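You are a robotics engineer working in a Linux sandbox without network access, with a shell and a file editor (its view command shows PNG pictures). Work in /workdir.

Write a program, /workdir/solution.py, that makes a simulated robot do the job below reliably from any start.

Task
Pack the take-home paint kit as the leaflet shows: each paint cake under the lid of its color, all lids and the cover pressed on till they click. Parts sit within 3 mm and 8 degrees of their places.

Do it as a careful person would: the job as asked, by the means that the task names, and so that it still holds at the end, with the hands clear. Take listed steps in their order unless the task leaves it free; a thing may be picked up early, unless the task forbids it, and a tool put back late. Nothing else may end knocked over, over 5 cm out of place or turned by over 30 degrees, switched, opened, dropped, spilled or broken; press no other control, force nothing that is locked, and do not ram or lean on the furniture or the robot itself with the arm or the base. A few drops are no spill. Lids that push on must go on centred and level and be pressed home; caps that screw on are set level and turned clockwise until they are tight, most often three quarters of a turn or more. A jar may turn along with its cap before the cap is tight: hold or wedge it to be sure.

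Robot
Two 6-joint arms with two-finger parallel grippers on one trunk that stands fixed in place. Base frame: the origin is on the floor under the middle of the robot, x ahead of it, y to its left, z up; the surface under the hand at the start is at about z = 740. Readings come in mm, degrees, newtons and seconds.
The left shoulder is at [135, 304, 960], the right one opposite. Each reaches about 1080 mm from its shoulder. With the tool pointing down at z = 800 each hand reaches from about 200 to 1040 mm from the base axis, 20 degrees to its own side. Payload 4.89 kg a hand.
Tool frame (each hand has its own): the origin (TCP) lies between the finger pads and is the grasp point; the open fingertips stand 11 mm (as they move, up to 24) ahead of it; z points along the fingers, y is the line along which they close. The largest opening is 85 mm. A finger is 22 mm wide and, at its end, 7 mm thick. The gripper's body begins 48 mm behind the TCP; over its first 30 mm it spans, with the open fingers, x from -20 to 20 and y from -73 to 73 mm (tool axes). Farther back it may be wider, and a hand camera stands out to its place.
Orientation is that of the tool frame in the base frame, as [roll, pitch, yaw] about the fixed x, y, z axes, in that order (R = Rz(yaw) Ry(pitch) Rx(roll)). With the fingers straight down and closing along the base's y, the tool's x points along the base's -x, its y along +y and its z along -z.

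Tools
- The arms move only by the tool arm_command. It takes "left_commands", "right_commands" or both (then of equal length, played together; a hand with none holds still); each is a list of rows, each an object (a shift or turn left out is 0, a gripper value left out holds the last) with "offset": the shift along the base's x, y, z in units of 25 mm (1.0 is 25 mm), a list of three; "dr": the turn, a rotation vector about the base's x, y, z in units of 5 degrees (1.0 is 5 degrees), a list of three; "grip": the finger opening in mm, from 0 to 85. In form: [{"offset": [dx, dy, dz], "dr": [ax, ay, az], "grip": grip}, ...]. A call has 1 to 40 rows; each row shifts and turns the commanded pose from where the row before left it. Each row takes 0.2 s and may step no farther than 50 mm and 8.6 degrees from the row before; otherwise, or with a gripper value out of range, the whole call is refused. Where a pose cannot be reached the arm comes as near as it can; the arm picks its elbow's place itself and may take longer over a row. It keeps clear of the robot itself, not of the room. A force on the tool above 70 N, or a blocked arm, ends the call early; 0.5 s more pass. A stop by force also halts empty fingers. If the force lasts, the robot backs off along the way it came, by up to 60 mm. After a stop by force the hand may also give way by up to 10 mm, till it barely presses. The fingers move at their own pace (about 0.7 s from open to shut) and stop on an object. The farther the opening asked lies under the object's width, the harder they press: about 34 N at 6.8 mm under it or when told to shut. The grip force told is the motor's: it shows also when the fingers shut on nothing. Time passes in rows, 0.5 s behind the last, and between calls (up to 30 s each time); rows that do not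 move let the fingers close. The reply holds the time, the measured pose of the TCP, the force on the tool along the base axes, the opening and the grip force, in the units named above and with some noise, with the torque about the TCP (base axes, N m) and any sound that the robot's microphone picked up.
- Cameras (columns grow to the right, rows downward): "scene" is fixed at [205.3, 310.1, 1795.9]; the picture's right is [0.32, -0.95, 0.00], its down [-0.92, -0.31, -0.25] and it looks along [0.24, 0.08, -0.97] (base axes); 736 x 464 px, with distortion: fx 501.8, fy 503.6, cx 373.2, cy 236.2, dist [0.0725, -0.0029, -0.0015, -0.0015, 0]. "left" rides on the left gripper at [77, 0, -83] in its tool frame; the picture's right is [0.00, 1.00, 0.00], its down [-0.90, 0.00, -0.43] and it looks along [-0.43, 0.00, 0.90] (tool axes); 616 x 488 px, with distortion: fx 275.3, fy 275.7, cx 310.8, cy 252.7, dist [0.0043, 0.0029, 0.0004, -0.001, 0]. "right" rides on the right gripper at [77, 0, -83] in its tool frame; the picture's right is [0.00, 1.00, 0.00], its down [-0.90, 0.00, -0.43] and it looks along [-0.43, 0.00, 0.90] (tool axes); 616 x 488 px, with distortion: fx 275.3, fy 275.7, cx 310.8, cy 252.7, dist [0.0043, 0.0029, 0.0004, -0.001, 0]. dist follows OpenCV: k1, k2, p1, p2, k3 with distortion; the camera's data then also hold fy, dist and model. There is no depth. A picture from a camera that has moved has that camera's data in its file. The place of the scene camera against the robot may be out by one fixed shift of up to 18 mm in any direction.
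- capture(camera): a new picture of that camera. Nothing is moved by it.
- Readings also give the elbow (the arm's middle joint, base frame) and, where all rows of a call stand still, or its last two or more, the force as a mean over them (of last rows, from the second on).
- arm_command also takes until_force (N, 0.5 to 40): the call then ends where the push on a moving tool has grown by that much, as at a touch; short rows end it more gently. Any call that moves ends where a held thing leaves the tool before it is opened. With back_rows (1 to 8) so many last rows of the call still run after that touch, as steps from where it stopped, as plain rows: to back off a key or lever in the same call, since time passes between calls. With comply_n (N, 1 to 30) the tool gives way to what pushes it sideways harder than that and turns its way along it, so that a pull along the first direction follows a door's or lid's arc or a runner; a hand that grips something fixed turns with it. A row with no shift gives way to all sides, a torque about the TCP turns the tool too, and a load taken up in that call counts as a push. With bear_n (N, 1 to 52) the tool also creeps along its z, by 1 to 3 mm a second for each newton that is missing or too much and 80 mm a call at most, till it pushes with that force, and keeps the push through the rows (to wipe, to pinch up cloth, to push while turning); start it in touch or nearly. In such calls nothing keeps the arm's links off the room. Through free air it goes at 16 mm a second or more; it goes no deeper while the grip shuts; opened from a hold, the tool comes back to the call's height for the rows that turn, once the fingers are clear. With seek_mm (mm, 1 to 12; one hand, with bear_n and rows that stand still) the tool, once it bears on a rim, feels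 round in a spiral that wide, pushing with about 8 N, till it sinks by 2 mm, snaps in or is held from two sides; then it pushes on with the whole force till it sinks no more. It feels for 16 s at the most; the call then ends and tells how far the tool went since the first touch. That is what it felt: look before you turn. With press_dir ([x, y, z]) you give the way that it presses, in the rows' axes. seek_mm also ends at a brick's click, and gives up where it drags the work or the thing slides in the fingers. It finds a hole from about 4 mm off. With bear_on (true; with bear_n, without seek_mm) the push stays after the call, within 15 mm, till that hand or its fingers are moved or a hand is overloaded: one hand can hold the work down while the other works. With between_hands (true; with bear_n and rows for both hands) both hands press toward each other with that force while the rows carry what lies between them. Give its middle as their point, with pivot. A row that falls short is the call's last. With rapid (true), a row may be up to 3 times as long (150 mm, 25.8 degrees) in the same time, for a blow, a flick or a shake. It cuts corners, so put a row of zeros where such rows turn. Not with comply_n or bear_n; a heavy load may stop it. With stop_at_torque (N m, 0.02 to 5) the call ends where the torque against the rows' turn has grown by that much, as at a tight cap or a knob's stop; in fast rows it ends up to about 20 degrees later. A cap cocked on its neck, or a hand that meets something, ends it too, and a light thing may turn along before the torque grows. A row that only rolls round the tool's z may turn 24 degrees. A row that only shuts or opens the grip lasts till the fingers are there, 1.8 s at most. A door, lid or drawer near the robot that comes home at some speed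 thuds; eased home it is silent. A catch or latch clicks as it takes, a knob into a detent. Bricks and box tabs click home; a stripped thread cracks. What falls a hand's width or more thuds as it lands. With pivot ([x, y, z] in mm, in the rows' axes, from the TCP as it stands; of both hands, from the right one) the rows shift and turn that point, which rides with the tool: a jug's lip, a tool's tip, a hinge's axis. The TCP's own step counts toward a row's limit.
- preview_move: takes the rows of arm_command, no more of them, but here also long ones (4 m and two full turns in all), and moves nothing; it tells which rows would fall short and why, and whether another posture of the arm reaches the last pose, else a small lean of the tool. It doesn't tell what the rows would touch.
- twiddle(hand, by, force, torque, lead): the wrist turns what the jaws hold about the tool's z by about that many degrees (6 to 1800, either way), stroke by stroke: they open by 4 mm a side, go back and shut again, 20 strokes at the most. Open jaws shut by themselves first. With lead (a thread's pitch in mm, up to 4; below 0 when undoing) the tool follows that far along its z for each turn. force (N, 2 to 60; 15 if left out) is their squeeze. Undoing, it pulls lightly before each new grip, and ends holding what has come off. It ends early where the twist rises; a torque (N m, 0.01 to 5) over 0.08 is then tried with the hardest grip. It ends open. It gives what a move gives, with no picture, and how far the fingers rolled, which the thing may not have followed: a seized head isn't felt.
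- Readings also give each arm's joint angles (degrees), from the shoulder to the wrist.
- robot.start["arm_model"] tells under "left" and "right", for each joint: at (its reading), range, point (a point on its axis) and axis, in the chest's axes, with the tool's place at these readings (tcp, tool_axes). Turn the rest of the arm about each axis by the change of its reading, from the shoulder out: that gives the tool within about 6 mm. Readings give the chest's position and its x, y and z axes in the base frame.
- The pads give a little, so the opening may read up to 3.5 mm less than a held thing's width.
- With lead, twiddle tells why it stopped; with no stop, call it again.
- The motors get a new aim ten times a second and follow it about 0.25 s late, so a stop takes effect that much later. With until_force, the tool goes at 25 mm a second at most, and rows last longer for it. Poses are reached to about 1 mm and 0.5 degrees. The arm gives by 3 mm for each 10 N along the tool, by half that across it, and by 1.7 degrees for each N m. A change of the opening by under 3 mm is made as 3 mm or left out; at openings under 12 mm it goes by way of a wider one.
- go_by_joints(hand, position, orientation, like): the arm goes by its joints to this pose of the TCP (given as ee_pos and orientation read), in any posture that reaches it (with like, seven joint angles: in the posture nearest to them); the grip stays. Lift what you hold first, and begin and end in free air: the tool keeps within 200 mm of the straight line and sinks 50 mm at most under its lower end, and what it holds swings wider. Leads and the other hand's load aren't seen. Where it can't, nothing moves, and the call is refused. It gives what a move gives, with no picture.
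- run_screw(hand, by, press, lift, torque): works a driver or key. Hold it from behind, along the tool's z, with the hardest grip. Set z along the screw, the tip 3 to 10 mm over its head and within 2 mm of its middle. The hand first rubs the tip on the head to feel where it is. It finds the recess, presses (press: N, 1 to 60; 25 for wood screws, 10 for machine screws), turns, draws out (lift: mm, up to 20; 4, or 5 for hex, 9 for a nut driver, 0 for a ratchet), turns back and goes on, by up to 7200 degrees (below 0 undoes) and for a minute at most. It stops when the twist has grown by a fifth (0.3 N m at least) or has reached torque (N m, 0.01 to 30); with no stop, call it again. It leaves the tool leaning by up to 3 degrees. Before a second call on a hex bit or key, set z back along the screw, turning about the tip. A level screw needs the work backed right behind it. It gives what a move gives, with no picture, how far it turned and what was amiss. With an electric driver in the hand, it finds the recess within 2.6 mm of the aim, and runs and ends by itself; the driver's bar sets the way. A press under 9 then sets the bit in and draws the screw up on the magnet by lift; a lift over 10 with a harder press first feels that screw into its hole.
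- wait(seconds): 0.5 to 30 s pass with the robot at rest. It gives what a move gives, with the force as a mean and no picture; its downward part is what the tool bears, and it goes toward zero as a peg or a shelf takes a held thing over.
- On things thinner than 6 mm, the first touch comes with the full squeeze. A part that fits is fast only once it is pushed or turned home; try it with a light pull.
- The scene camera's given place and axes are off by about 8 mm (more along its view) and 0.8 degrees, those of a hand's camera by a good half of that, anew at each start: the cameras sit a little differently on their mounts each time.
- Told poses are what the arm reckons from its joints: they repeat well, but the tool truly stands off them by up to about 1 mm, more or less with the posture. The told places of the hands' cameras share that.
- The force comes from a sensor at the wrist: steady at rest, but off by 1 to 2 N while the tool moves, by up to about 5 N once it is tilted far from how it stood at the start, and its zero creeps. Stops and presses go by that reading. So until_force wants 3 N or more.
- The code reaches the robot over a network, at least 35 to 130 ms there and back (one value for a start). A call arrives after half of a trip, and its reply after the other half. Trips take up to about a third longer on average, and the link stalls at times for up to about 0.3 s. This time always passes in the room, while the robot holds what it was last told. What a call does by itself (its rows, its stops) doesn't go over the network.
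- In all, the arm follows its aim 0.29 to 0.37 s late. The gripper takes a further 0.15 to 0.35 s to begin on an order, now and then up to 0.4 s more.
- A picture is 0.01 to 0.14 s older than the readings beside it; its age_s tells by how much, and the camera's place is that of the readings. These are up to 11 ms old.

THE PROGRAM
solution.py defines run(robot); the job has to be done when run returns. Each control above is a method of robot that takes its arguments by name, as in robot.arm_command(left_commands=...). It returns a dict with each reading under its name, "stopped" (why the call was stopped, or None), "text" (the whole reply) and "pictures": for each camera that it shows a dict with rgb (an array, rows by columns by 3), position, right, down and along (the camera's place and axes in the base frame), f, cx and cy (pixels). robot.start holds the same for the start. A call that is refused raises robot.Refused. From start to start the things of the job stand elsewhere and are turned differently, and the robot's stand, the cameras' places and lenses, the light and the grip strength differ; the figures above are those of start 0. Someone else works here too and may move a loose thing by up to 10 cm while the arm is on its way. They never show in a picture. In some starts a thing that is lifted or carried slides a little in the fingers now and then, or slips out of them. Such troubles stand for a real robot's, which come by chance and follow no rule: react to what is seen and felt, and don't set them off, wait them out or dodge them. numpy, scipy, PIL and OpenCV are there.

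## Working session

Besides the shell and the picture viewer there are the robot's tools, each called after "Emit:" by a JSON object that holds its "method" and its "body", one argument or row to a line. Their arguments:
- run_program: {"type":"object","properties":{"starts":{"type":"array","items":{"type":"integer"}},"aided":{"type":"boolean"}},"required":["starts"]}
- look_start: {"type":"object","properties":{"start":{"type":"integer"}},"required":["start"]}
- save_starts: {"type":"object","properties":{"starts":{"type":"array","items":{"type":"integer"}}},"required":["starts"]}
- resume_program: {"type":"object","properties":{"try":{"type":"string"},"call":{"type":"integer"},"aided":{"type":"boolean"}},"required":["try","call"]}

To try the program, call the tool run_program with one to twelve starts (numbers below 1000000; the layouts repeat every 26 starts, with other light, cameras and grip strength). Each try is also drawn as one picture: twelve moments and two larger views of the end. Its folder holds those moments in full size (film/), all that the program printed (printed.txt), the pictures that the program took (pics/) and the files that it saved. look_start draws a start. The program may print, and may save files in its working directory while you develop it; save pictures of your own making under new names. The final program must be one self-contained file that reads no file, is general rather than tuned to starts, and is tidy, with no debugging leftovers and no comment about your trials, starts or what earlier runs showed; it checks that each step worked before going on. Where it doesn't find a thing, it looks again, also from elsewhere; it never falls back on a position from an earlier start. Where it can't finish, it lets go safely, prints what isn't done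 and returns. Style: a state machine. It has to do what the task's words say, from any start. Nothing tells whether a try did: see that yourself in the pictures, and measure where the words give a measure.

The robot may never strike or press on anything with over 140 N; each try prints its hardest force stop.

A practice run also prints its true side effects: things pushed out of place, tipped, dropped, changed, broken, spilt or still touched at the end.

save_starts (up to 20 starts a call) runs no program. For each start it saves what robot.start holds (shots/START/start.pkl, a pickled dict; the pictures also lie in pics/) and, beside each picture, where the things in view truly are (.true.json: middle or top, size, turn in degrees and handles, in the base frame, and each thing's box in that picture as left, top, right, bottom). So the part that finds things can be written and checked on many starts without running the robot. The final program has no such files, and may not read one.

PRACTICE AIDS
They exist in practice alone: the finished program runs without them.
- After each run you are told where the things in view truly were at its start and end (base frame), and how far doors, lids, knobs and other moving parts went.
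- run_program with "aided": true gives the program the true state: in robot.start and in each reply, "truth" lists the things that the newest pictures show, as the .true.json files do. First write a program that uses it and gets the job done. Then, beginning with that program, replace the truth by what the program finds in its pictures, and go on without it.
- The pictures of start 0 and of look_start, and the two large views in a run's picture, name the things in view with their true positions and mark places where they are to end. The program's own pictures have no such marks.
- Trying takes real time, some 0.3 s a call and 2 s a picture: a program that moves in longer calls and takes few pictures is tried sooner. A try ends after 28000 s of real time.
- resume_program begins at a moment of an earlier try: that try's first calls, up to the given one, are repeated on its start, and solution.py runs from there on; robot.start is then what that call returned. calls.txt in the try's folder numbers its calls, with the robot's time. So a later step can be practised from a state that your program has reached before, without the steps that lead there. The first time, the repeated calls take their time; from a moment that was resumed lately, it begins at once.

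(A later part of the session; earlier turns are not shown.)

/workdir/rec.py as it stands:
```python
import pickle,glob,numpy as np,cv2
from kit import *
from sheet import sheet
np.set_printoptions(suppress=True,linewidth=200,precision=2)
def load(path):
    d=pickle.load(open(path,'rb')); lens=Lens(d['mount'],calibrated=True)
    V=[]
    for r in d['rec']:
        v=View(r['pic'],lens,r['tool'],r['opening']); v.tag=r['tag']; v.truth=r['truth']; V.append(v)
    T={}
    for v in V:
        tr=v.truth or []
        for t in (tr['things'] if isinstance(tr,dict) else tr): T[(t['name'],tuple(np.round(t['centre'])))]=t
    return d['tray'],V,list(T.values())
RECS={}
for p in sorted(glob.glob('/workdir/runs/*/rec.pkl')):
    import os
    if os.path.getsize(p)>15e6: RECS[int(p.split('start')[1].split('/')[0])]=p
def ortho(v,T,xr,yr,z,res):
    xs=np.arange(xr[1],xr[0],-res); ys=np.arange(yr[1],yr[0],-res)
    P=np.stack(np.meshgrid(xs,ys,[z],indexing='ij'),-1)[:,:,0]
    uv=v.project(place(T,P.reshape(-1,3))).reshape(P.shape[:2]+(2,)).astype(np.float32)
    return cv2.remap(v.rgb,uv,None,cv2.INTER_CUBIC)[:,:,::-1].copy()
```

```bash
cd /workdir && cat src/g_job.py src/h_states.py
```

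```text
# ------------------------------------------------------------- the workplace

class Workplace:
    """The arms, and what is known of the things on the table."""

    def __init__(self, robot):
        readings = dict(robot.start)
        self.robot = robot
        self.arms = [Arm(robot, side, readings) for side in ("left", "right")]
        self.arm = self.home = self.arms[0]  # the working arm, and the one nearest to the tray
        self.tray = None
        self.leaflet = [piece + (145, 0, TABLE) for piece in leaflet_stand(320)]  # in the tray frame
        self.parts = kit()

    def other(self, arm):
        return self.arms[arm is self.arms[0]]

    def goal(self, part):
        return self.tray @ part.goal

    def placed(self, *without):
        """The parts whose place is known."""
        return [part for part in self.parts if part.at is not None and part not in without]

    def obstacles(self, arm, idle_hand, *without):
        """Convex pieces that an arm has to keep off."""
        column = rings((115, 0), (115, 1500), sides=12)
        pieces = [TRUNK] + [rings((85, 0), (85, 1050), sides=12) + a.base * (1, 1, 0) for a in self.arms]
        pieces.append(np.concatenate([column + end * (1, 1, 0) for end in (origin(idle_hand), self.other(arm).base)]))
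        if self.tray is not None:
            pieces += [place(self.tray, piece) for piece in FIXTURES + STANDS + self.leaflet]
        return pieces + [hull for part in self.placed(*without) for hull in part.hulls(part.at)]

    def ground(self, arm, *without):
        """The terrain for picking up and putting down."""
        table = TABLE_Z if self.tray is None else origin(self.tray)[2] + TABLE
        return Terrain(self.obstacles(arm, self.other(arm).park, *without), table)

    def airway(self, arm, *without):
        """The terrain for travelling: it leaves room for things that are not yet seen or have been moved."""
        level = 1010 if self.tray is None else 825 if self.parts[-1].at is None else origin(self.tray)[2] + 22
        return Terrain(self.obstacles(arm, self.other(arm).tool, *without), level)

    def adopt(self, tray):
        """Go over to another estimate of the tray's pose, and take the parts along."""
        for part in self.placed():
            part.at = tray @ np.linalg.inv(self.tray) @ part.at
        self.tray = tray

    def park(self, arm):
        if length(gap(arm.tool, arm.park)) > 10:
            arm.travel(arm.park, self.airway(arm))

    def take_over(self, arm):
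        """Make this the working arm, with the other one out of its way."""
        self.park(self.other(arm))
        self.arm = arm
        if arm.tray is not None:
            self.adopt(arm.tray)

    def outward(self, point):
        return heading(point - self.arm.base)

    def views(self, stops):
        """Pictures from the working arm, for each (point, distance, facing, slant) that it can get to."""
        terrain, views = self.airway(self.arm), []
        self.arm.grip = WIDE
        for point, distance, facing, slant in stops:
            tool = self.arm.vantage(point, distance, facing, terrain, slant)
            if tool is not None:
                self.arm.travel(tool, terrain)
                views.append(self.arm.look())
        return views

    def overviews(self):
        """Ever more pictures of the table, from ever more places."""
        yield [View(picture, Lens()) for picture in self.robot.start["pictures"].values()]
        for arm in self.arms:
            self.park(arm)
        yield [View(self.robot.capture(camera="scene")["pictures"]["scene"], Lens())]
        for arm, (x, y) in product(self.arms, [(520, 500), (750, 100), (750, 500), (500, 100)]):
            self.take_over(arm)
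            point = place(arm.mirror, np.array([[x, y, TABLE_Z]]))[0]
            yield self.views([(point, 420, self.outward(point), 0)])

    def tray_views(self):
        centre = origin(self.tray)
        facing = self.outward(centre)
        stops = [(-80, 250, 0, 0), (0, 190, -80, 0), (0, 220, -150, 0), (0, 160, 0, 0), (0, 220, 0, 25),
                 (0, 190, 80, 0), (0, 220, 150, 0), (80, 250, 0, 0)]
        return self.views([(centre + aside * compass(facing + 90), distance, facing + swing, slant)
                           for aside, distance, swing, slant in stops])

    def table_views(self, x, distance):
        """Pictures along the board and back, on a line at x in the tray frame."""
        points = place(self.tray, np.array([[x, y, BOARD] for y in (-330, -110, 110, 330)]))
        along = heading(self.tray[:3, 1])
        return self.views([(point, distance, along, 0) for point in points]
                          + [(point, distance, along + 180, 0) for point in points[::-1]])

    def close_views(self, part):
        """Pictures of a part from three sides, two of which face along its axis."""
        axis = part.at[:3, 2] if abs(part.at[2, 2]) < 0.97 else part.at[:3, 1]
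        centre = origin(part.at)
        across = min(heading(axis) + np.array([-90, 90]), key=lambda way: angle(compass(way), centre - self.arm.base))
        return self.views([(centre, 165, across + swing, 25) for swing in (-90, 0, 90)])

    def search(self, views):
        return Survey(views, self.tray, [place(self.tray, piece) for piece in self.leaflet],
                      [hull for part in self.parts if part.done for hull in part.hulls(part.at)])

    def sight(self, view, part, at):
        """A picture with a mask of the things that hide a part or look like it."""
        eye = origin(view.camera)
        others = [other for other in self.placed(part, self.parts[-1]) if other.colour == part.colour
                  or length(origin(other.at) - eye) < length(origin(at) - eye) - 5]
        stands = [place(self.tray, stand) for stand in STANDS]
        return view, view.hidden(stands + [hull for other in others for hull in other.hulls(other.at)])

    def buried(self, part):
        """Whether another loose part lies on this one."""
        higher = [hull for other in self.placed(part) if not other.done and other.at[2, 3] > part.at[2, 3] + 3
                  for hull in other.hulls(other.at)]
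        return Terrain(higher, 0).height(place(part.at, 0.7 * part.shell)).max() > 0

    def direct_move(self, part, arm):
        """A move straight to the part's place in the tray, or None."""
        beneath = [other for other in self.parts if other.done and part.click and other.colour == part.colour]
        targets = shifted(self.goal(part), part.drop * Z) @ part.spins()
        move = best_move(arm, part, targets, self.ground(arm, part, *beneath), self.ground(arm, part, *beneath))
        return move and replace(move, final=True)

    def side_move(self, part, arm):
        """A move to a free spot of the board, the right way up if that can be done, or None."""
        terrain = self.ground(arm, part)
        for up in part.stances[:2]:
            move = best_move(arm, part, resting_places(part, up, self.tray, terrain, {arm, self.home}), terrain, terrain)
            if move:
                return move
        return None

    def next_move(self, part):
        """The best move for a part or, if there is none, for a neighbour that is in the way."""
        moves = []
        options = [(self.direct_move, 0), (self.side_move, 12)] * (not self.buried(part))
        for (plan, detour), arm in product(options, (self.arm, self.other(self.arm))):
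            extra = detour + (arm is not self.arm) * (2 if arm.lens.calibrated else 5)
            if not moves or cheapest(moves).cost > extra + 5:
                move = plan(part, arm)
                moves += [replace(move, cost=move.cost + extra)] if move else []
        if moves:
            return cheapest(moves)
        apart = {other: length(place(other.at, other.shell)[:, None] - place(part.at, part.shell)).min()
                 for other in self.placed(part) if not other.done}
        for other, arm in product(sorted(apart, key=apart.get), (self.arm, self.other(self.arm))):
            move = apart[other] < 60 and not self.buried(other) and self.side_move(other, arm)
            if move:
                return move
        raise Setback("there is no way to take hold of it")

# ---------------------------------------------------------- the state machine

State = Enum("State", "FIND_TRAY CALIBRATE SURVEY CHOOSE FIND PLAN AIM GRASP CARRY ALIGN INSERT "
                      "RELEASE VERIFY PRESS INSPECT RECOVER PUT_BACK DONE")

MOST_SETBACKS = 8  # for each part
SEEN = 0.4  # the least share of a part's outline that has to agree with a picture
SURE = 0.62


class Job(Workplace):
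    """Each state is a method that does one step, checks it and names the next state."""

    def __init__(self, robot):
        super().__init__(robot)
        self.part = self.parts[0]
        self.move = None
        self.held = None  # the pose of the held part in the tool frame
        self.insertions = 0
        self.inspected = False

    def run(self):
        state, trouble = State.FIND_TRAY, None
        while state is not State.DONE:
            try:
                state = getattr(self, state.name.lower())()
            except (Setback, self.robot.Refused) as setback:
                trouble = setback
                self.part.setbacks += 1
                state = State.RECOVER if self.part.setbacks <= MOST_SETBACKS else State.DONE
        self.finish(trouble)

    def find_tray(self):
        for views in filter(None, self.overviews()):
            matches = [spot_tray(view, np.array([650, 150]), 720, 4, np.arange(0, 360, 6)) for view in views]
            score, rough = max(matches, key=lambda match: match[0])
            if score < 0.7:
                continue
            self.home = min(self.arms, key=lambda arm: length(origin(rough) - arm.base))
            self.take_over(self.home)
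            for view in self.views([(origin(rough), 380, self.outward(origin(rough)), 0)]):
                yaws = heading(rough[:3, 0]) + np.add.outer((0, 180), np.arange(-8, 9, 2)).ravel()
                score, tray = spot_tray(view, origin(rough), 220, 2, yaws)
                if score > 0.6:
                    tray, marks = fit_tray(view, tray, np.array([9, 9, 9, 1, 1, 3]), (4, 3, 2))
                    if len(marks[0]) > 0.55 * len(EDGE_POINTS):
                        self.tray = pose(np.append(origin(tray)[:2], TABLE_Z - TABLE), heading(tray[:3, 0]) * Z)
                        return State.CALIBRATE
        raise Setback("the tray is not to be seen")

    def calibrate(self):
        arm, views = self.arm, self.tray_views()
        packed = [hull for part in self.parts if part.done for hull in part.hulls(part.at)]
        arm.tray, mount = fit_mount(views, self.tray, packed)
        arm.lens = Lens(mount, white_balance(views, arm.tray, mount), calibrated=True)
        self.adopt(arm.tray)
        return State.FIND if self.placed() else State.SURVEY

    def survey(self):
        self.take_over(self.home)
        loose, views = [part for part in self.parts if not part.done], []
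        for x, distance in [(-30, 310), (-150, 260), (90, 260), (-30, 430)]:
            views += self.table_views(x, distance)
            foot = np.linalg.inv(self.tray) @ spot_leaflet(views, self.tray)
            self.leaflet = [place(foot, piece) for piece in leaflet_stand(LEAFLET_HALF)]
            survey = self.search(views)
            for part in loose:
                part.at = None
            for part in loose:
                if part.stand is not None:
                    at, agreement = self.tray @ part.stand, SEEN
                else:
                    at, agreement = survey.locate(part, self.placed())
                part.at = at if agreement >= SEEN else None
                part.sure = agreement > SURE and at[2, 2] > 0.999
            if len(self.placed()) == len(self.parts):
                break
        if self.part.at is None:
            raise Setback("it is not to be seen")
        return State.CHOOSE

    def choose(self):
        left = [part for part in self.parts if not part.done]
        if not left:
            return State.DONE
        self.part = left[0]
        return State.INSPECT if len(left) == 1 and not self.inspected else State.FIND

    def find(self):
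        """Look closely at a part unless it is known to stand upright on level ground."""
        part = self.part
        if part.at is None:
            return State.SURVEY
        if part.sure:
            return State.PLAN
        self.take_over(min((arm for arm in self.arms if arm.lens.calibrated),
                           key=lambda arm: max(900, length(origin(part.at) - arm.base)) + (arm is not self.arm)))
        for _ in range(3):
            views = self.close_views(part)
            survey = self.search(views)
            at, agreement = max(survey.refine(part, part.at), survey.locate(part, self.placed(part)),
                                key=lambda fit: fit[1])
            if agreement < SEEN:
                break
            near = length(origin(at) - origin(part.at)) < 20 and (at[2, 2] > 0.97 or angle(at[:3, 2], part.at[:3, 2]) % 155 < 25)
            part.at = at
            if near:
                part.at, part.sure = right_way_round(part, at, views), True
                return State.PLAN
        part.at = part.stand = None
        raise Setback("it is no longer where it was")

    def plan(self):
        move = self.next_move(self.part)
        if move.arm is not self.arm:
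            self.take_over(move.arm)
            return State.PLAN if self.arm.lens.calibrated else State.CALIBRATE
        self.part, self.move = move.part, move
        return State.AIM if self.part.sure else State.FIND

    def hover(self, tool, terrain, load=None, asides=(0,)):
        """Travel to the lowest free pose over a tool pose, if possible with a step aside for a better view."""
        for rise, aside in product(HOVER + np.array([0, 15, 35, 60]), asides):
            above = withdrawn(tool, rise)
            poses = np.array([above, shifted(above, -aside * unit(tool[:3, 0] * (1, 1, 0)))])
            if (self.arm.reaches(poses, 2) & self.arm.roams(poses, terrain, load)).all():
                return self.arm.travel(poses[1], terrain, load)
        raise Setback("there is no room above it")

    def aim(self):
        """Look at the part once more from right above it."""
        part, move = self.part, self.move
        self.arm.grip = move.opening
        self.hover(move.source @ move.grasp, self.airway(self.arm))
        sight = self.sight(self.arm.look(), part, move.source)
        doubt = (2, 2, 0.05, 0.05, 0.05, 3) if levelled(part, part.at, 0.5) is not None else (1, 1, 0.5, 1, 1, 1)
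        at, agreement = fit_part(part, [sight], move.source, doubt, (6, 3, 2, 2))
        if part.stand is None and (agreement < SEEN or length(origin(at) - origin(move.source)) > 4):
            raise Setback("it is not where it was")
        part.at = move.source = at
        return State.GRASP

    def grasp(self):
        part, move, arm = self.part, self.move, self.arm
        tool = move.source @ move.grasp
        arm.go(withdrawn(tool, 28))
        arm.settle(withdrawn(tool, 28))
        stopped = arm.go(tool, 5, until_force=5)["stopped"]
        if length(origin(tool) - origin(arm.tool)) > 3.5:
            raise Setback("the fingers met something")
        if stopped:
            arm.go(withdrawn(arm.tool, 1))
        held = np.linalg.inv(arm.tool) @ move.source
        arm.set_grip(0)
        if abs(arm.opening - move.width + 0.5) > 2.2:
            raise Setback("the fingers did not close on it")
        self.held, self.insertions, part.stand = held, 0, None
        arm.clicked = False
        arm.go(withdrawn(arm.tool, HOVER), 20)
        return State.CARRY

    def carry(self):
        self.check_hold()
        load = place(self.held, self.part.shell)
        self.hover(self.move.target @ np.linalg.inv(self.held), self.airway(self.arm, self.part), load, (35, 0))
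        self.check_hold()
        return State.ALIGN

    def holding(self):
        return self.held is not None and self.arm.opening > 0.5 * self.move.width

    def check_hold(self):
        if not self.holding():
            raise Setback("it slipped out of the fingers")

    def align(self):
        """Measure in one picture both how the part sits in the hand and where its place is."""
        part, move, view = self.part, self.move, self.arm.look()
        axes = np.kron(np.eye(2), view.tool[:3, :3])
        firm, slid = (axes @ np.diag(np.square(doubt)) @ axes.T
                      for doubt in ((0.6, 1.5, 0.4, 1, 1.5, 1), (5, 1.5, 5, 1, 12, 1)))
        expected = view.tool @ self.held
        at, agreement = fit_either(part, [self.sight(view, part, expected)], expected, firm, slid)
        if agreement > SEEN:
            self.held = np.linalg.inv(view.tool) @ at
        elif move.final:
            raise Setback("it has shifted in the fingers")
        if move.final:
            hiding = [other for other in self.placed(part) if other is not self.parts[-1]]
            cover = part.hulls(at)[:1 if part is self.parts[-1] else None]
            cover += [hull for other in hiding for hull in other.hulls(other.at)]
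            tray, marks = fit_tray(view, self.tray, np.array([1.5, 1.5, 0.7, 0.2, 0.2, 0.4]), (4, 2, 2), cover)
            seats = shifted(tray @ part.goal, part.drop * Z) @ part.spins()
            move.target = seats[length(gap(move.target, seats)[:, 3:]).argmin()]
        return State.INSERT

    def insert(self):
        """Lower the part until it touches, and check by the depth that it went in."""
        part, move, arm = self.part, self.move, self.arm
        seat = move.target @ np.linalg.inv(self.held)
        mouth = shifted(seat, (5 + part.entry * move.final) * Z)
        arm.go(shifted(seat, (arm.tool[2, 3] - seat[2, 3]) * Z))
        if not arm.go(mouth, 5, until_force=6)["stopped"]:
            arm.settle(mouth, 0.35)
            arm.go(shifted(seat, -4 * Z * (not (move.final and part.drop))), 2, until_force=5)
        self.insertions += 1
        if move.final and arm.tool[2, 3] > seat[2, 3] + 3.5 and self.insertions > 1:
            arm.send(np.zeros((3, 6)), bear_n=10, seek_mm=3, press_dir=[0, 0, -1])
        self.check_hold()
        if arm.tool[2, 3] < seat[2, 3] + (3.5 if move.final else 15):
            return State.RELEASE
        arm.go(shifted(arm.tool, HOVER * Z), 20)
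        if self.insertions > 3:
            raise Setback("it does not go in")
        return State.CARRY

    def release(self):
        part, move, arm = self.part, self.move, self.arm
        arm.set_grip(move.release)
        part.at, part.sure, self.held = shifted(move.target, -part.drop * move.final * Z), False, None
        arm.go(withdrawn(arm.tool, HOVER), 15)
        if move.final:
            return State.VERIFY
        part.setbacks += 1
        if part.setbacks > MOST_SETBACKS:
            raise Setback("it cannot be brought to its place")
        return State.CHOOSE

    def in_place(self, part, views):
        """Whether pictures show a part in its place; if not, note where it seems to be."""
        sights = [self.sight(view, part, part.at) for view in views]
        at, agreement = fit_either(part, sights, part.at, (0.7, 0.7, 0.6, 1.5, 1.5, 1.5), (4, 4, 4, 12, 12, 12), self.tray)
        shift, turn = part.error(at, self.goal(part))
        if agreement > 0.3 and shift < 3 and turn < 8:
            return True
        part.at, part.sure = at, False
        return False

    def verify(self):
        part = self.part
        if not self.in_place(part, [self.arm.look()]):
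            part.at = self.goal(part)
            if not self.in_place(part, self.close_views(part)):
                raise Setback("it does not sit right")
        if part.click and not self.arm.clicked:
            return State.PRESS
        part.done = True
        return State.CHOOSE

    def press(self):
        """Press a lid or the cover home with the shut fingertips."""
        part, arm = self.part, self.arm
        leans = np.arange(-45, 46, 7.5)
        tips = turned(Y, leans) @ DOWN @ pose(np.outer(np.sign(leans), 11 * X) - tip_depth(0) * Z)
        tools = (part.at @ pose(part.points[:, 2].max() * Z) @ turned(Z, np.arange(0, 360, 15)))[:, None] @ tips
        costs, _ = stations(arm, tools, 0, (2,), self.ground(arm, part))
        costs += length(gap(arm.tool, tools)[..., 3:]) / 60
        if np.isinf(costs).all():
            raise Setback("the fingers cannot get at it")
        tool = tools.reshape(-1, 4, 4)[costs.argmin()]
        arm.grip = 0.0
        self.hover(tool, self.airway(arm))
        arm.go(shifted(tool, 8 * Z))
        arm.go(shifted(tool, -4 * Z), 2, until_force=4)
        for share in (0.7, 1):
            if not arm.clicked:
                arm.send(np.zeros((3, 6)), bear_n=share * part.click, press_dir=[0, 0, -1])
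        arm.go(shifted(tool, HOVER * Z))
        if not arm.clicked:
            raise Setback("it did not click")
        part.done = True
        return State.CHOOSE

    def inspect(self):
        """Before the cover goes on, see that all else is still in its place."""
        self.take_over(self.home)
        centre = origin(self.tray)
        views = self.views([(centre, 200, self.outward(centre) + swing, 0) for swing in (-70, 0, 70)])
        for part in self.parts[:-1]:
            lidded = any(other.click and other.done and other.colour == part.colour for other in self.parts[:-1])
            if (part.click or not lidded) and not self.in_place(part, views):
                part.done = False
                part.setbacks += 1
        self.inspected = all(part.done for part in self.parts[:-1])
        return State.CHOOSE

    def recover(self):
        """Get the hand clear after a setback, and go on from what it holds."""
        part, arm = self.part, self.arm
        arm.send(np.zeros((3, 6)))
        if self.held is not None and not self.holding():
            part.at, self.held = arm.tool @ self.held, None
            part.at[2, 3] = self.ground(arm, part).height(origin(part.at)) + part.depth(part.at)
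        if self.held is None and arm.grip == 0 and arm.opening > 2:
            arm.set_grip(arm.opening + 8)
        if arm.tool[2, 3] < TABLE_Z + 90:
            arm.go(withdrawn(arm.tool, HOVER), 15)
        part.sure = False
        if self.held is not None:
            return State.PUT_BACK
        if self.tray is None or not self.home.lens.calibrated:
            self.tray = None
            return State.FIND_TRAY
        return State.FIND

    def put_back(self):
        """Aim the held part at a free spot, or else at where it came from."""
        part, move, arm = self.part, self.move, self.arm
        terrain = self.ground(arm, part)
        move.target, move.final, self.insertions = move.source, False, 0
        for up in part.stances[:2]:
            targets = resting_places(part, up, self.tray, terrain, [arm])
            costs, releases = stations(arm, targets @ np.linalg.inv(self.held), move.width, (9, 4), terrain)
            if np.isfinite(costs).any():
                move.target, move.release = targets[costs.argmin()], releases[costs.argmin()]
                break
        return State.CARRY

    def finish(self, trouble):
        """Let go of what is held, clear the hands and tell what is not done."""
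        arm = self.arm
        with suppress(Setback, self.robot.Refused):
            if self.holding():
                arm.go(shifted(arm.tool, (TABLE_Z - arm.tool[2, 3]) * Z), 4, until_force=4)
            if arm.grip == 0:
                arm.set_grip(arm.opening + 8)
            if arm.tool[2, 3] < TABLE_Z + 90:
                arm.go(withdrawn(arm.tool, HOVER), 15)
            self.park(arm)
        left = [part.name for part in self.parts if not part.done]
        if left:
            print(f"Stopped at the {self.part.name}: {trouble}. Not done: {', '.join(left)}.")
        else:
            print("The paint kit is packed.")


def run(robot):
    Job(robot).run()
```

```bash
cd /workdir && cat tails/log.py rv.py o1.py o2.py o3.py lg.sh build.py p1.py; ls runs shots
```

```text
import pickle,time,os,traceback
np.set_printoptions(suppress=True,linewidth=200,precision=1)
LOG=open('log.txt','w',buffering=1); REC=[]; N=[0]; G={}
def log(*a): print('%4d %5.0f'%(N[0],G['job'].arm.readings['t']),*a,file=LOG)
def _truth(part):
    T=G.get('truth') or []; T=T['things'] if isinstance(T,dict) else T
    T=[t for t in T if part.name.split()[-1] in t['name']]
    if not T or part.at is None: return ''
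    t=min(T,key=lambda t:length(origin(part.at)-t['centre']))
    return 'TRUE d=%s tilt %d'%(origin(part.at)-t['centre'],t['tilt'])
_fe=fit_either
def fit_either(part,sights,start,firm,loose,tray=None):
    a=fit_part(part,sights,start,firm,(4,2,2),tray); r=_fe(part,sights,start,firm,loose,tray)
    R=np.kron(np.eye(2),sights[0][0].tool[:3,:3].T) if np.ndim(firm)==2 else np.eye(6)
    log('     fit',part.name,'%.2f'%a[1],R@gap(start,a[0]),*(('LOOSE %.2f'%r[1],R@gap(start,r[0])) if r[1]>a[1]+.01 else ()))
    return r
_ft=fit_tray
def fit_tray(view,tray,doubt,reaches,cover=()):
    r=_ft(view,tray,doubt,reaches,cover)
    if G['state']=='align': log('     tray',len(r[1][0]),gap(tray,r[0]))
    return r
_fp=fit_part
def fit_part(part,sights,start,doubt,reaches,tray=None):
    r=_fp(part,sights,start,doubt,reaches,tray)
    if G['state']=='aim': log('     aim %.2f'%r[1],gap(start,r[0]))
    return r
_loc=Survey.locate
def _locate(s,part,others):
    r=_loc(s,part,others); log('     locate',part.name,'%.2f'%r[1],*(() if r[0] is None else (origin(r[0]),'tilt %d'%angle(r[0][:3,2],Z)))); return r
Survey.locate=_locate
_look=Arm.look
def look(arm):
    v=_look(arm); j=G['job']
    REC.append(dict(n=N[0],side=arm.side,tool=v.tool,opening=v.opening,state=G['state'],part=j.part.name,at={p.name:p.at for p in j.parts},done=[p.name for p in j.parts if p.done],tray=j.tray,held=j.held,truth=G.get('truth'),lens=(arm.lens.mount,arm.lens.gain),leaflet=j.leaflet[0]))
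    return v
Arm.look=look
def _wrap(name):
    f=getattr(Job,name)
    def g(j):
        G['state']=name; t=time.time()
        try: r=f(j)
        except Exception as e:
            log('!!',name,j.part.name,repr(e)[:200]); G['notes'].append('%d %s %s: %s'%(N[0],name,j.part.name,str(e)[:70])); raise
        m=j.move; x=''
        if name=='plan' and r is State.AIM:
            a,b=m.source@m.grasp,m.target@m.grasp
            x='%s%s %.1f w%d tilt %d/%d inc %d open %d/%d el %d/%d'%(m.arm.side[0],'' if m.final else ' SIDE',m.cost,m.width,angle(a[:3,2],-Z),angle(b[:3,2],-Z),abs(angle(a[:3,1],Z)-90),m.opening-m.width,m.release-m.width,m.arm.joints(a)[2],m.arm.joints(b)[2])
            if not m.final: G['notes'].append('%d side %s'%(N[0],j.part.name))
        if name=='grasp': x='opening %.1f'%j.arm.opening
        if name=='insert':
            x='rest %s'%gap(m.target@np.linalg.inv(j.held),j.arm.tool)
            if r is State.CARRY: G['notes'].append('%d stuck %s'%(N[0],j.part.name))
        if name in('aim','verify') or (name=='find' and time.time()-t>1): x='at %s tilt %d '%(origin(j.part.at),angle(j.part.at[:3,2],Z))+_truth(j.part) if j.part.at is not None else ''
        if name=='calibrate': x='%s %s %.1f %s'%(j.arm.side,origin(j.tray),heading(j.tray[:3,0]),j.arm.lens.mount)
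        if x or name in('recover','survey','inspect','put_back','press'): log(name,j.part.name,'->',r.name,x)
        return r
    setattr(Job,name,g)
for _s in State:
    if _s is not State.DONE: _wrap(_s.name.lower())
def run(robot):
    t0=time.time(); G['notes']=[]
    class R:
        def __getattr__(s,k):
            f=getattr(robot,k)
            if k in('start','Refused'): return f
            def g(**kw):
                r=f(**kw); N[0]+=1
                if r.get('truth'): G['truth']=r['truth']
                side=G['job'].arm.side
                if k=='arm_command' and (r['stopped'] or r.get('heard') or 'bear_n' in kw):
                    log('       ',{a:b for a,b in kw.items() if 'commands' not in a and a!='press_dir'},str(r['stopped'])[:130],r.get('heard',''),'z',r[side+'_ee_pos'][2],'F',r[side+'_wrist_force'],r['text'][:300] if 'seek_mm' in kw else '')
                return r
            return g
    job=G['job']=Job(R())
    try: job.run()
    except Exception: traceback.print_exc(file=LOG); raise
    finally:
        pickle.dump(REC,open('views.pkl','wb'))
        print('t',round(job.arm.readings['t']),'real',round(time.time()-t0),'; '.join(G['notes'])[:600])
from kit import *
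import pickle,dev,glob
from sheet import sheet
from t7 import crop
np.set_printoptions(suppress=True,linewidth=200,precision=1)
K={p.name:p for p in kit()}
def recs(run):
    R=pickle.load(open('runs/%s/views.pkl'%run,'rb'))
    F=sorted((f[:-4] for f in glob.glob('runs/%s/pics/*.png'%run) if 'scene' not in f and '/000_' not in f),key=lambda f:int(f.split('/')[-1].split('_')[0]))
    assert len(F)==len(R),(run,len(F),len(R))
    for r,f in zip(R,F): r['run']=run; r['file']=f
    return R
def view(r):
    return View(dev.load_pic(r['file']),Lens(*r['lens'],True),r['tool'],r['opening'])
class Fake:
    Refused=KeyError
    def __init__(s): s.start=dev.start(0)
_J=Job(Fake())
def job(r):
    _J.tray=r['tray']; _J.arm=_J.arms[r['side']=='right']
    for p in _J.parts: p.at=r['at'][p.name]; p.done=p.name in r['done']
    return _J,[p for p in _J.parts if p.name==r['part']][0]
def firm_fit(r,v,doubt=(0.6,1.5,0.4,1,1.5,1),reaches=(4,2,2)):
    J,p=job(r); e=v.tool@r['held']; A=np.kron(np.eye(2),v.tool[:3,:3])
    at,sc=fit_part(p,[J.sight(v,p,e)],e,A@np.diag(np.square(doubt))@A.T,reaches)
    return p,at,sc,A.T@gap(e,at)
from rv import *
I=[];L=[]
for run,n,size in [('012_start12',52,60),('012_start12',199,60),('012_start0',234,60),('012_start12',328,70),('012_start12',358,60),('012_start8',348,60),('012_start12',390,70),('012_start12',453,140),('012_start12',485,100)]:
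    r=[r for r in recs(run) if r['n']==n][0]; v=view(r); p,at,sc,d=firm_fit(r,v)
    I.append(crop(v,p,at,size,400)); L.append('%s %.2f'%(p.name,sc))
sheet(I,'v/a.png',3,labels=L)
from rv import *
import sys
def raw(v,c,size,px=300):
    uv=v.project(c[None])[0]; k=px/(size*275/((c-origin(v.camera))@v.camera[:3,2]))
    M=np.array([[k,0,px/2-k*uv[0]],[0,k,px/2-k*uv[1]]]); im=cv2.warpAffine(v.rgb[:,:,::-1],M,(px,px),flags=cv2.INTER_CUBIC)
    return (255*(im/255.)**.75).astype(np.uint8)
if __name__=='__main__':
    I=[];L=[]
    for run,name,size in [('012_start0','green cake',50),('012_start12','dauber',55),('012_start1','stamp',55),('012_start12','cover',90),('012_start0','purple lid',55)]:
        R=[r for r in recs(run) if r['state']=='find' and r['part']==name][:3]
        for r in R: I.append(raw(view(r),origin(r['at'][name]),size,320)); L.append(str(r['n']))
    sheet(I[:12],'v/a.png',3,labels=L); sheet(I[12:],'v/b.png',3)
    print({t['name']:t['size'] for r in recs('012_start12') for t in (r['truth'] or [])})
from rv import *
def face(v,at,z,px=150,R=21):
    g=np.linspace(-R,R,px); P=np.stack(np.meshgrid(g,g,[z]),-1)[:,:,0]
    return (255*(sample(v.rgb,v.project(place(at,P.reshape(-1,3))).reshape(px,px,2))[:,:,::-1]/255.)**.75).astype(np.uint8)
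if __name__=='__main__':
    I=[];L=[]
    for run in ('012_start0','012_start1','012_start8','012_start12'):
        R=recs(run)
        for i,r in enumerate(R):
            if 'cake' in r['part'] and (r['state']=='aim' or run=='012_start0' and r['part']=='green cake' and r['state'] in('find','verify')):
                J,p=job(r); v=view(r); at,sc=fit_part(p,[J.sight(v,p,p.at)],p.at,(2,2,.5,1,1,1),(6,3,2,2))
                c=unit(origin(v.camera)-origin(at))@at[:3,2]
                if abs(c)>.45: I.append(face(v,at,14*np.sign(c))); L.append('%s %d'%(run[9:],r['n']))
    sheet(I,'v/a.png',8,labels=L)
#!/bin/bash
# lg.sh run from to
grep -E "^ *[0-9]+ +[0-9]+ " runs/$1/log.txt | awk -v a=$2 -v b=$3 '$1>=a && $1<=b' | sed -E "s/stopped in row [0-9]+ \((left|right) hand\): //; s/the force on the tool changed by as much as was asked[^z]* z /touch z /; s/; the commanded pose[^z]* z / z /; s/'until_force'/uf/; s/ +/ /g; s/\[ /[/g; s/ \]/]/g; s/ t: .*//" | cut -c1-170
import sys,glob
parts=sorted(glob.glob('/workdir/src/*.py'))
src=''.join(open(p).read() for p in parts).rstrip('\n')+'\n'
open('/workdir/kit.py','w').write(src)
tail=''.join('\n'+open('/workdir/tails/'+t+'.py').read() for t in sys.argv[1:])
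open('/workdir/solution.py','w').write(src+tail)
from kit import *
import pickle,sys,time,dev
np.set_printoptions(suppress=True,linewidth=200,precision=1)
F=pickle.load(open('found.pkl','rb'))
class Fake:
    Refused=KeyError
    def __init__(s): s.start=dev.start(0)
def describe(m):
    a,b=m.source@m.grasp,m.target@m.grasp
    return '%s%s %.1f w%d tilt %d/%d inc %d open %d/%d el %d/%d'%(m.arm.side[0],'' if m.final else ' SIDE',m.cost,m.width,angle(a[:3,2],-Z),angle(b[:3,2],-Z),abs(angle(a[:3,1],Z)-90),m.opening-m.width,m.release-m.width,m.arm.joints(a)[2],m.arm.joints(b)[2])
for s in map(int,sys.argv[1:]):
    J=Job(Fake()); J.tray=F[s,'tray']; J.arm.lens.calibrated=True
    J.leaflet=[place(np.linalg.inv(J.tray)@F[s,'foot'],p) for p in leaflet_stand(LEAFLET_HALF)]
    for p in J.parts:
        p.at=F.get((s,p.name)); p.at=right_way_round(p,p.at,[])
    o=[];t0=time.time();tm=0
    for p in J.parts:
        for k in range(3):
            t=time.time()
            try: m=J.next_move(p)
            except Setback as e: o.append(p.name+' FAIL'); break
            tm=max(tm,time.time()-t)
            if m.cost>6.5 or not m.final or len(sys.argv)==2: o.append('%s(%d,%d) %s'%(m.part.name,angle(m.part.at[:3,2],Z),length(origin(m.part.at)-J.home.base),describe(m)))
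            m.part.at=m.target
            if m.final: break
        p.at=J.goal(p); p.done=True
    print(s,'time',round(time.time()-t0),round(tm,1))
    for i in range(0,len(o),2): print('   ',' | '.join('%-75s'%x for x in o[i:i+2]))
runs:
002_start1
004_start0
005_start0
006_start0
007_start0
008_start0
009_start0
010_start0
010_start14
011_start1
011_start10
011_start12
011_start14
011_start2
011_start3
011_start4
011_start5
011_start6
011_start7
011_start8
011_start9
012_start0
012_start1
012_start12
012_start8

shots:
0
1
10
11
12
13
14
15
16
17
18
19
2
20
21
22
23
24
25
3
4
5
6
7
8
9
```

View /workdir/start0/pics/000_scene.png

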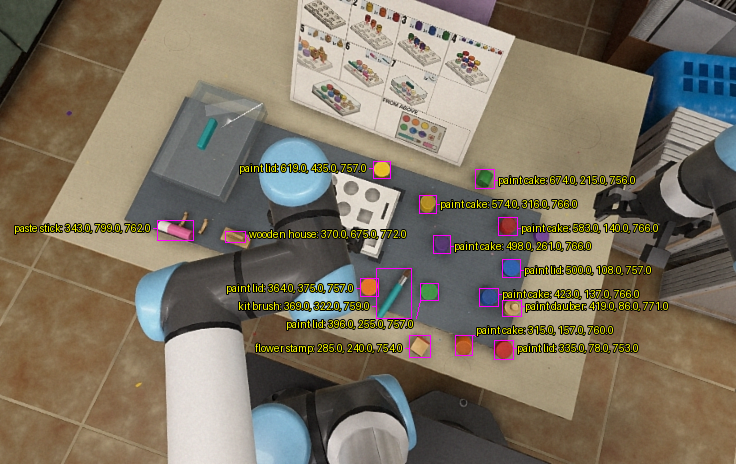

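```bash
cd /workdir && ls runs/012_start12 runs/012_start12/film | head -40; ls runs/*.png 2>/dev/null; ls v; cat dev.py sheet.py t7.py; cat shots/0/pics/000_scene.true.json | head -c 1500
```

```text
runs/012_start12:
calls.txt
film
film.png
log.txt
pics
printed.txt
solution.py
views.pkl

runs/012_start12/film:
00_0s.png
01_38s.png
02_64s.png
03_104s.png
04_147s.png
05_183s.png
06_255s.png
07_317s.png
08_437s.png
09_601s.png
10_673s.png
11_774s.png
a.png
b.png
c.png
leaf.png
sc0.png
sc1.png
sc2.png
import json,pickle,numpy as np,cv2
from sheet import sheet
def load_pic(path):
    d=json.load(open(path+'.json')); d={k:(np.array(v) if isinstance(v,list) else v) for k,v in d.items()}
    d['rgb']=cv2.imread(path+'.png')[:,:,::-1].copy(); return d
def start(s): return pickle.load(open(f'shots/{s}/start.pkl','rb'))
def truth(s):
    T={}
    for c in ['scene','left','right']:
        for t in json.load(open(f'shots/{s}/pics/000_{c}.true.json'))['things']:
            T[(t['name'],tuple(t['centre']))]=t
    return list(T.values())
def proj(p,X):
    R=np.array([p['right'],p['down'],p['along']]); c=(X-p['position'])@R.T
    x=c[...,0]/c[...,2]; y=c[...,1]/c[...,2]; k1,k2,p1,p2,k3=p['dist']; r2=x*x+y*y
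    s=1+k1*r2+k2*r2*r2+k3*r2**3
    return np.stack([p['f']*(x*s+2*p1*x*y+p2*(r2+2*x*x))+p['cx'],p['fy']*(y*s+p1*(r2+2*y*y)+2*p2*x*y)+p['cy']],-1)
def ortho(p,x0,x1,y0,y1,z,res):
    xs=np.arange(x1,x0,-res); ys=np.arange(y1,y0,-res)
    X=np.stack(list(np.meshgrid(xs,ys,indexing='ij'))+[np.full((len(xs),len(ys)),z)],-1)
    uv=proj(p,X).astype(np.float32)
    return cv2.remap(p['rgb'],uv[...,0],uv[...,1],cv2.INTER_CUBIC)
from scipy.spatial.transform import Rotation as Rot
def corr(p,c):
    A=np.array([p['right'],p['down'],p['along']]); q=dict(p); q['position']=p['position']+c[:3]@A
    A=Rot.from_rotvec(c[3:6],degrees=True).as_matrix()@A; q['right'],q['down'],q['along']=A
    return q
def plane(p,o,u,v,ur,vr,res,grid=10,gamma=0.8):
    a=np.arange(ur[0],ur[1],res); b=np.arange(vr[1],vr[0],-res); B,A=np.meshgrid(b,a,indexing='ij')
    X=np.array(o)+A[...,None]*np.array(u)+B[...,None]*np.array(v)
    uv=proj(p,X).astype(np.float32); im=cv2.remap(p['rgb'],uv[...,0],uv[...,1],cv2.INTER_CUBIC)[:,:,::-1]
    im=(255*(im/255.)**gamma).astype(np.uint8).copy(); ov=im.copy()
    for t in range(int(np.ceil(ur[0]/grid)*grid),int(ur[1]),grid):
        c=int((t-ur[0])/res); cv2.line(ov,(c,0),(c,len(b)),(0,0,255),1); cv2.putText(im,str(t),(c-10,12),0,0.36,(255,255,0),1);cv2.putText(ov,str(t),(c-10,12),0,0.36,(255,255,0),1)
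    for t in range(int(np.ceil(vr[0]/grid)*grid),int(vr[1]),grid):
        c=int((vr[1]-t)/res); cv2.line(ov,(0,c),(len(a),c),(0,0,255),1); cv2.putText(im,str(t),(0,c),0,0.36,(255,255,0),1);cv2.putText(ov,str(t),(0,c),0,0.36,(255,255,0),1)
    return cv2.addWeighted(im,.7,ov,.3,0)
import sys,cv2,numpy as np
def sheet(files,out,cols=3,scale=1.0,labels=None):
    ims=[cv2.imread(f) if isinstance(f,str) else f for f in files]
    ims=[cv2.resize(i,None,fx=scale,fy=scale,interpolation=cv2.INTER_CUBIC if scale>1 else cv2.INTER_AREA) for i in ims]
    h=max(i.shape[0] for i in ims); w=max(i.shape[1] for i in ims)
    rows=(len(ims)+cols-1)//cols
    S=np.zeros((rows*h,cols*w,3),np.uint8)
    for k,i in enumerate(ims):
        if labels: cv2.putText(i,str(labels[k]),(5,20),0,0.6,(0,255,255),2)
        S[k//cols*h:k//cols*h+i.shape[0],k%cols*w:k%cols*w+i.shape[1]]=i
    cv2.imwrite(out,S)
from rec import *
import sys
def crop(v,part,at,size,px=310,draws=True):
    c=origin(at); uv=v.project(c[None])[0]; k=px/(size*275/((c-origin(v.camera))@v.camera[:3,2]))
    M=np.array([[k,0,px/2-k*uv[0]],[0,k,px/2-k*uv[1]]]); im=cv2.warpAffine(v.rgb[:,:,::-1],M,(px,px),flags=cv2.INTER_CUBIC)
    im=(255*(im/255.)**.75).astype(np.uint8)
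    for p in part.pieces:
        if p.colour is None and not p.opaque:
            Q=v.project(place(at,p.points))*k+M[:,2]
            for i in range(8):
                for j in range(i):
                    if (p.points[i]!=p.points[j]).sum()==1: cv2.line(im,tuple(Q[i].astype(int)),tuple(Q[j].astype(int)),(0,0,255),1)
            continue
        P,n=outline(v,part,p,at,None)
        for u in v.project(P): cv2.circle(im,tuple(np.round(u*k+M[:,2]).astype(int)),1,(255,255,255),-1)
    return im
def flat_cases(name,starts):
    K={p.name:p for p in kit()}
    for s in starts:
        tray,V,T=load(RECS[s]); V[0].lens.gain=white_balance(V[1:9],tray)
        for t in T:
            if name in t['name'] and t['tilt']==0:
                c=np.array(t['centre'])+(origin(tray)[2]-770)*Z
                at=pose(c,t['yaw']*Z)
                if name in('brush','stick'): at=at@turned(Y,90)
                if name=='cover': at=shifted(at,24*Z)
                W=[v for v in V[:-1] if sample(v.hidden(),v.project(origin(at)+box((-20,20),(-20,20),(0,0))),1).max()<.5]
                W.sort(key=lambda v:length(origin(v.camera)-c)); W=W[:5]
                cands=[p for n,p in K.items() if name in n]
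                fits=[(fit_part(p,[(v,v.hidden()) for v in W],at,(2,2,.1,.01,.01,3),(4,3,2,2)),p) for p in cands]
                (at,sc),p=max(fits,key=lambda f:f[0][1])
                yield s,p,at,sc,W
if __name__=='__main__':
    I=[]
    for name,size in(('lid',55),('dauber',60),('stamp',60),('house',70),('brush',135),('cover',100)):
        L=list(flat_cases(name,[1,3,6,9,10] if name!='lid' else [1,3])); L.sort(key=lambda c:length(origin(c[4][0].camera)-origin(c[2])))
        print(name,[round(c[3],2) for c in L])
        n=0
        for s,p,at,sc,W in L[:2]:
            for v in (W+W)[:3]: I.append(crop(v,p,at,size))
    sheet(I,'v/a.png',6)
{"time_s": 0.0, "things": [{"name": "paint cake", "centre": [583.0, 140.0, 766.0], "size": [32.0, 32.0, 28.0], "yaw": -45.0, "tilt": 0, "foot_top_z": [752.0, 780.0], "box": [498, 217, 517, 235]}, {"name": "paint cake", "centre": [315.0, 157.0, 760.0], "size": [32.0, 32.0, 28.0], "yaw": 87.0, "tilt": 30, "foot_top_z": [739.0, 780.0], "box": [455, 335, 472, 355]}, {"name": "paint cake", "centre": [574.0, 316.0, 766.0], "size": [32.0, 32.0, 28.0], "yaw": -107.0, "tilt": 0, "foot_top_z": [752.0, 780.0], "box": [419, 195, 436, 213]}, {"name": "paint cake", "centre": [674.0, 215.0, 756.0], "size": [32.0, 32.0, 28.0], "yaw": 83.0, "tilt": 90, "foot_top_z": [733.0, 778.0], "box": [475, 169, 494, 188]}, {"name": "paint cake", "centre": [423.0, 137.0, 766.0], "size": [32.0, 32.0, 28.0], "yaw": -4.0, "tilt": 0, "foot_top_z": [752.0, 780.0], "box": [479, 288, 498, 306]}, {"name": "paint cake", "centre": [498.0, 261.0, 766.0], "size": [32.0, 32.0, 28.0], "yaw": -9.0, "tilt": 0, "foot_top_z": [752.0, 780.0], "box": [433, 235, 450, 253]}, {"name": "paint dauber", "centre": [419.0, 86.0, 771.0], "size": [32.0, 32.0, 39.0], "yaw": -19.0, "tilt":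 0, "foot_top_z": [752.0, 791.0], "box": [502, 300, 521, 316]}, {"name": "flower stamp", "centre": [285.0, 240.0, 754.0], "size": [28.0, 28.0, 32.0], "yaw": 161.0, "tilt": 90, "foot_top_z": [740.0, 768.0], "box": [409, 335, 430, 357]}, {"name": "wooden house", "centre": [370.0, 675.0, 772.0], "size": [38.0, 6.0, 40.0], "yaw": -90.0, "tilt": 0, "foot_to
```

View /workdir/v/leaf.png

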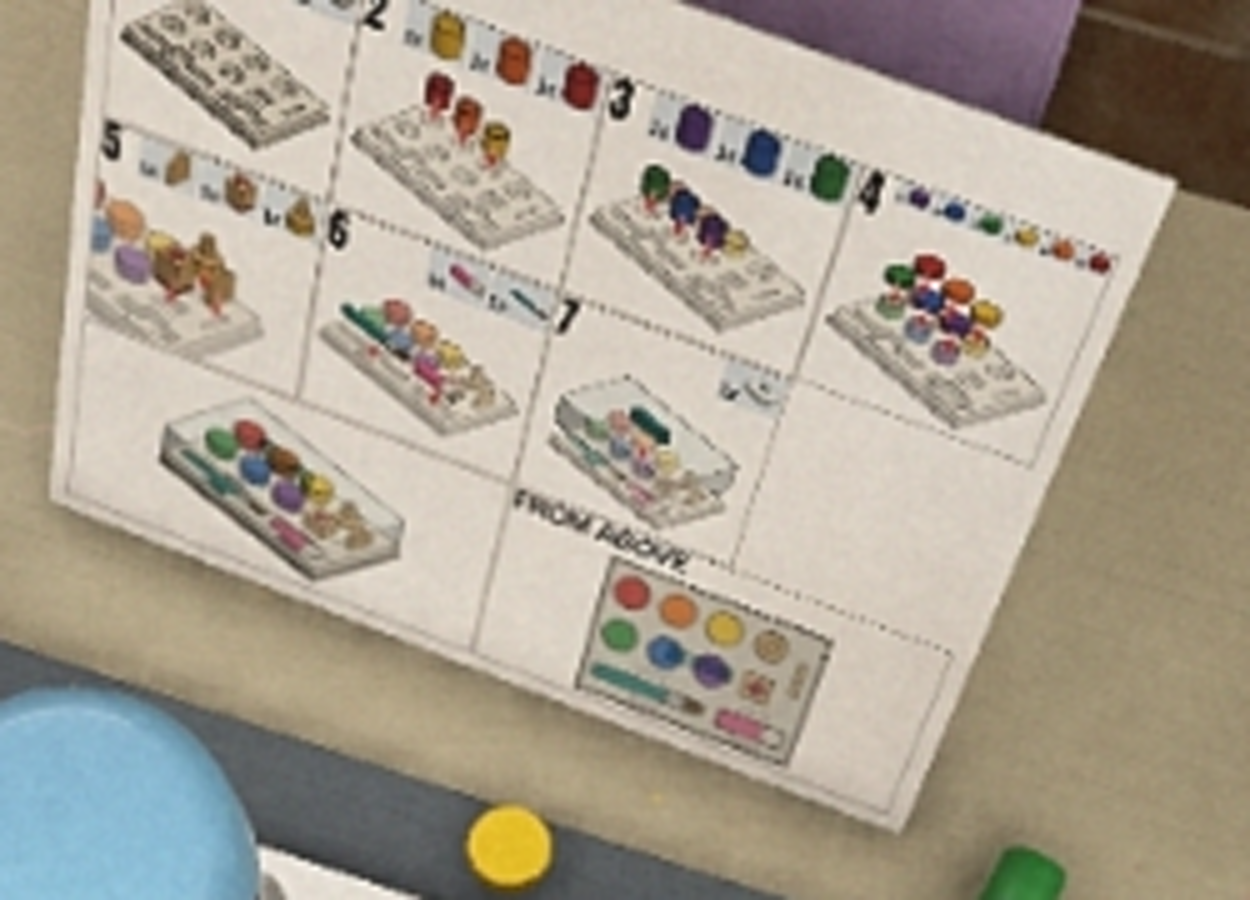

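```bash
cd /workdir && python build.py log && python o3.py
```

```text
(no output)
```

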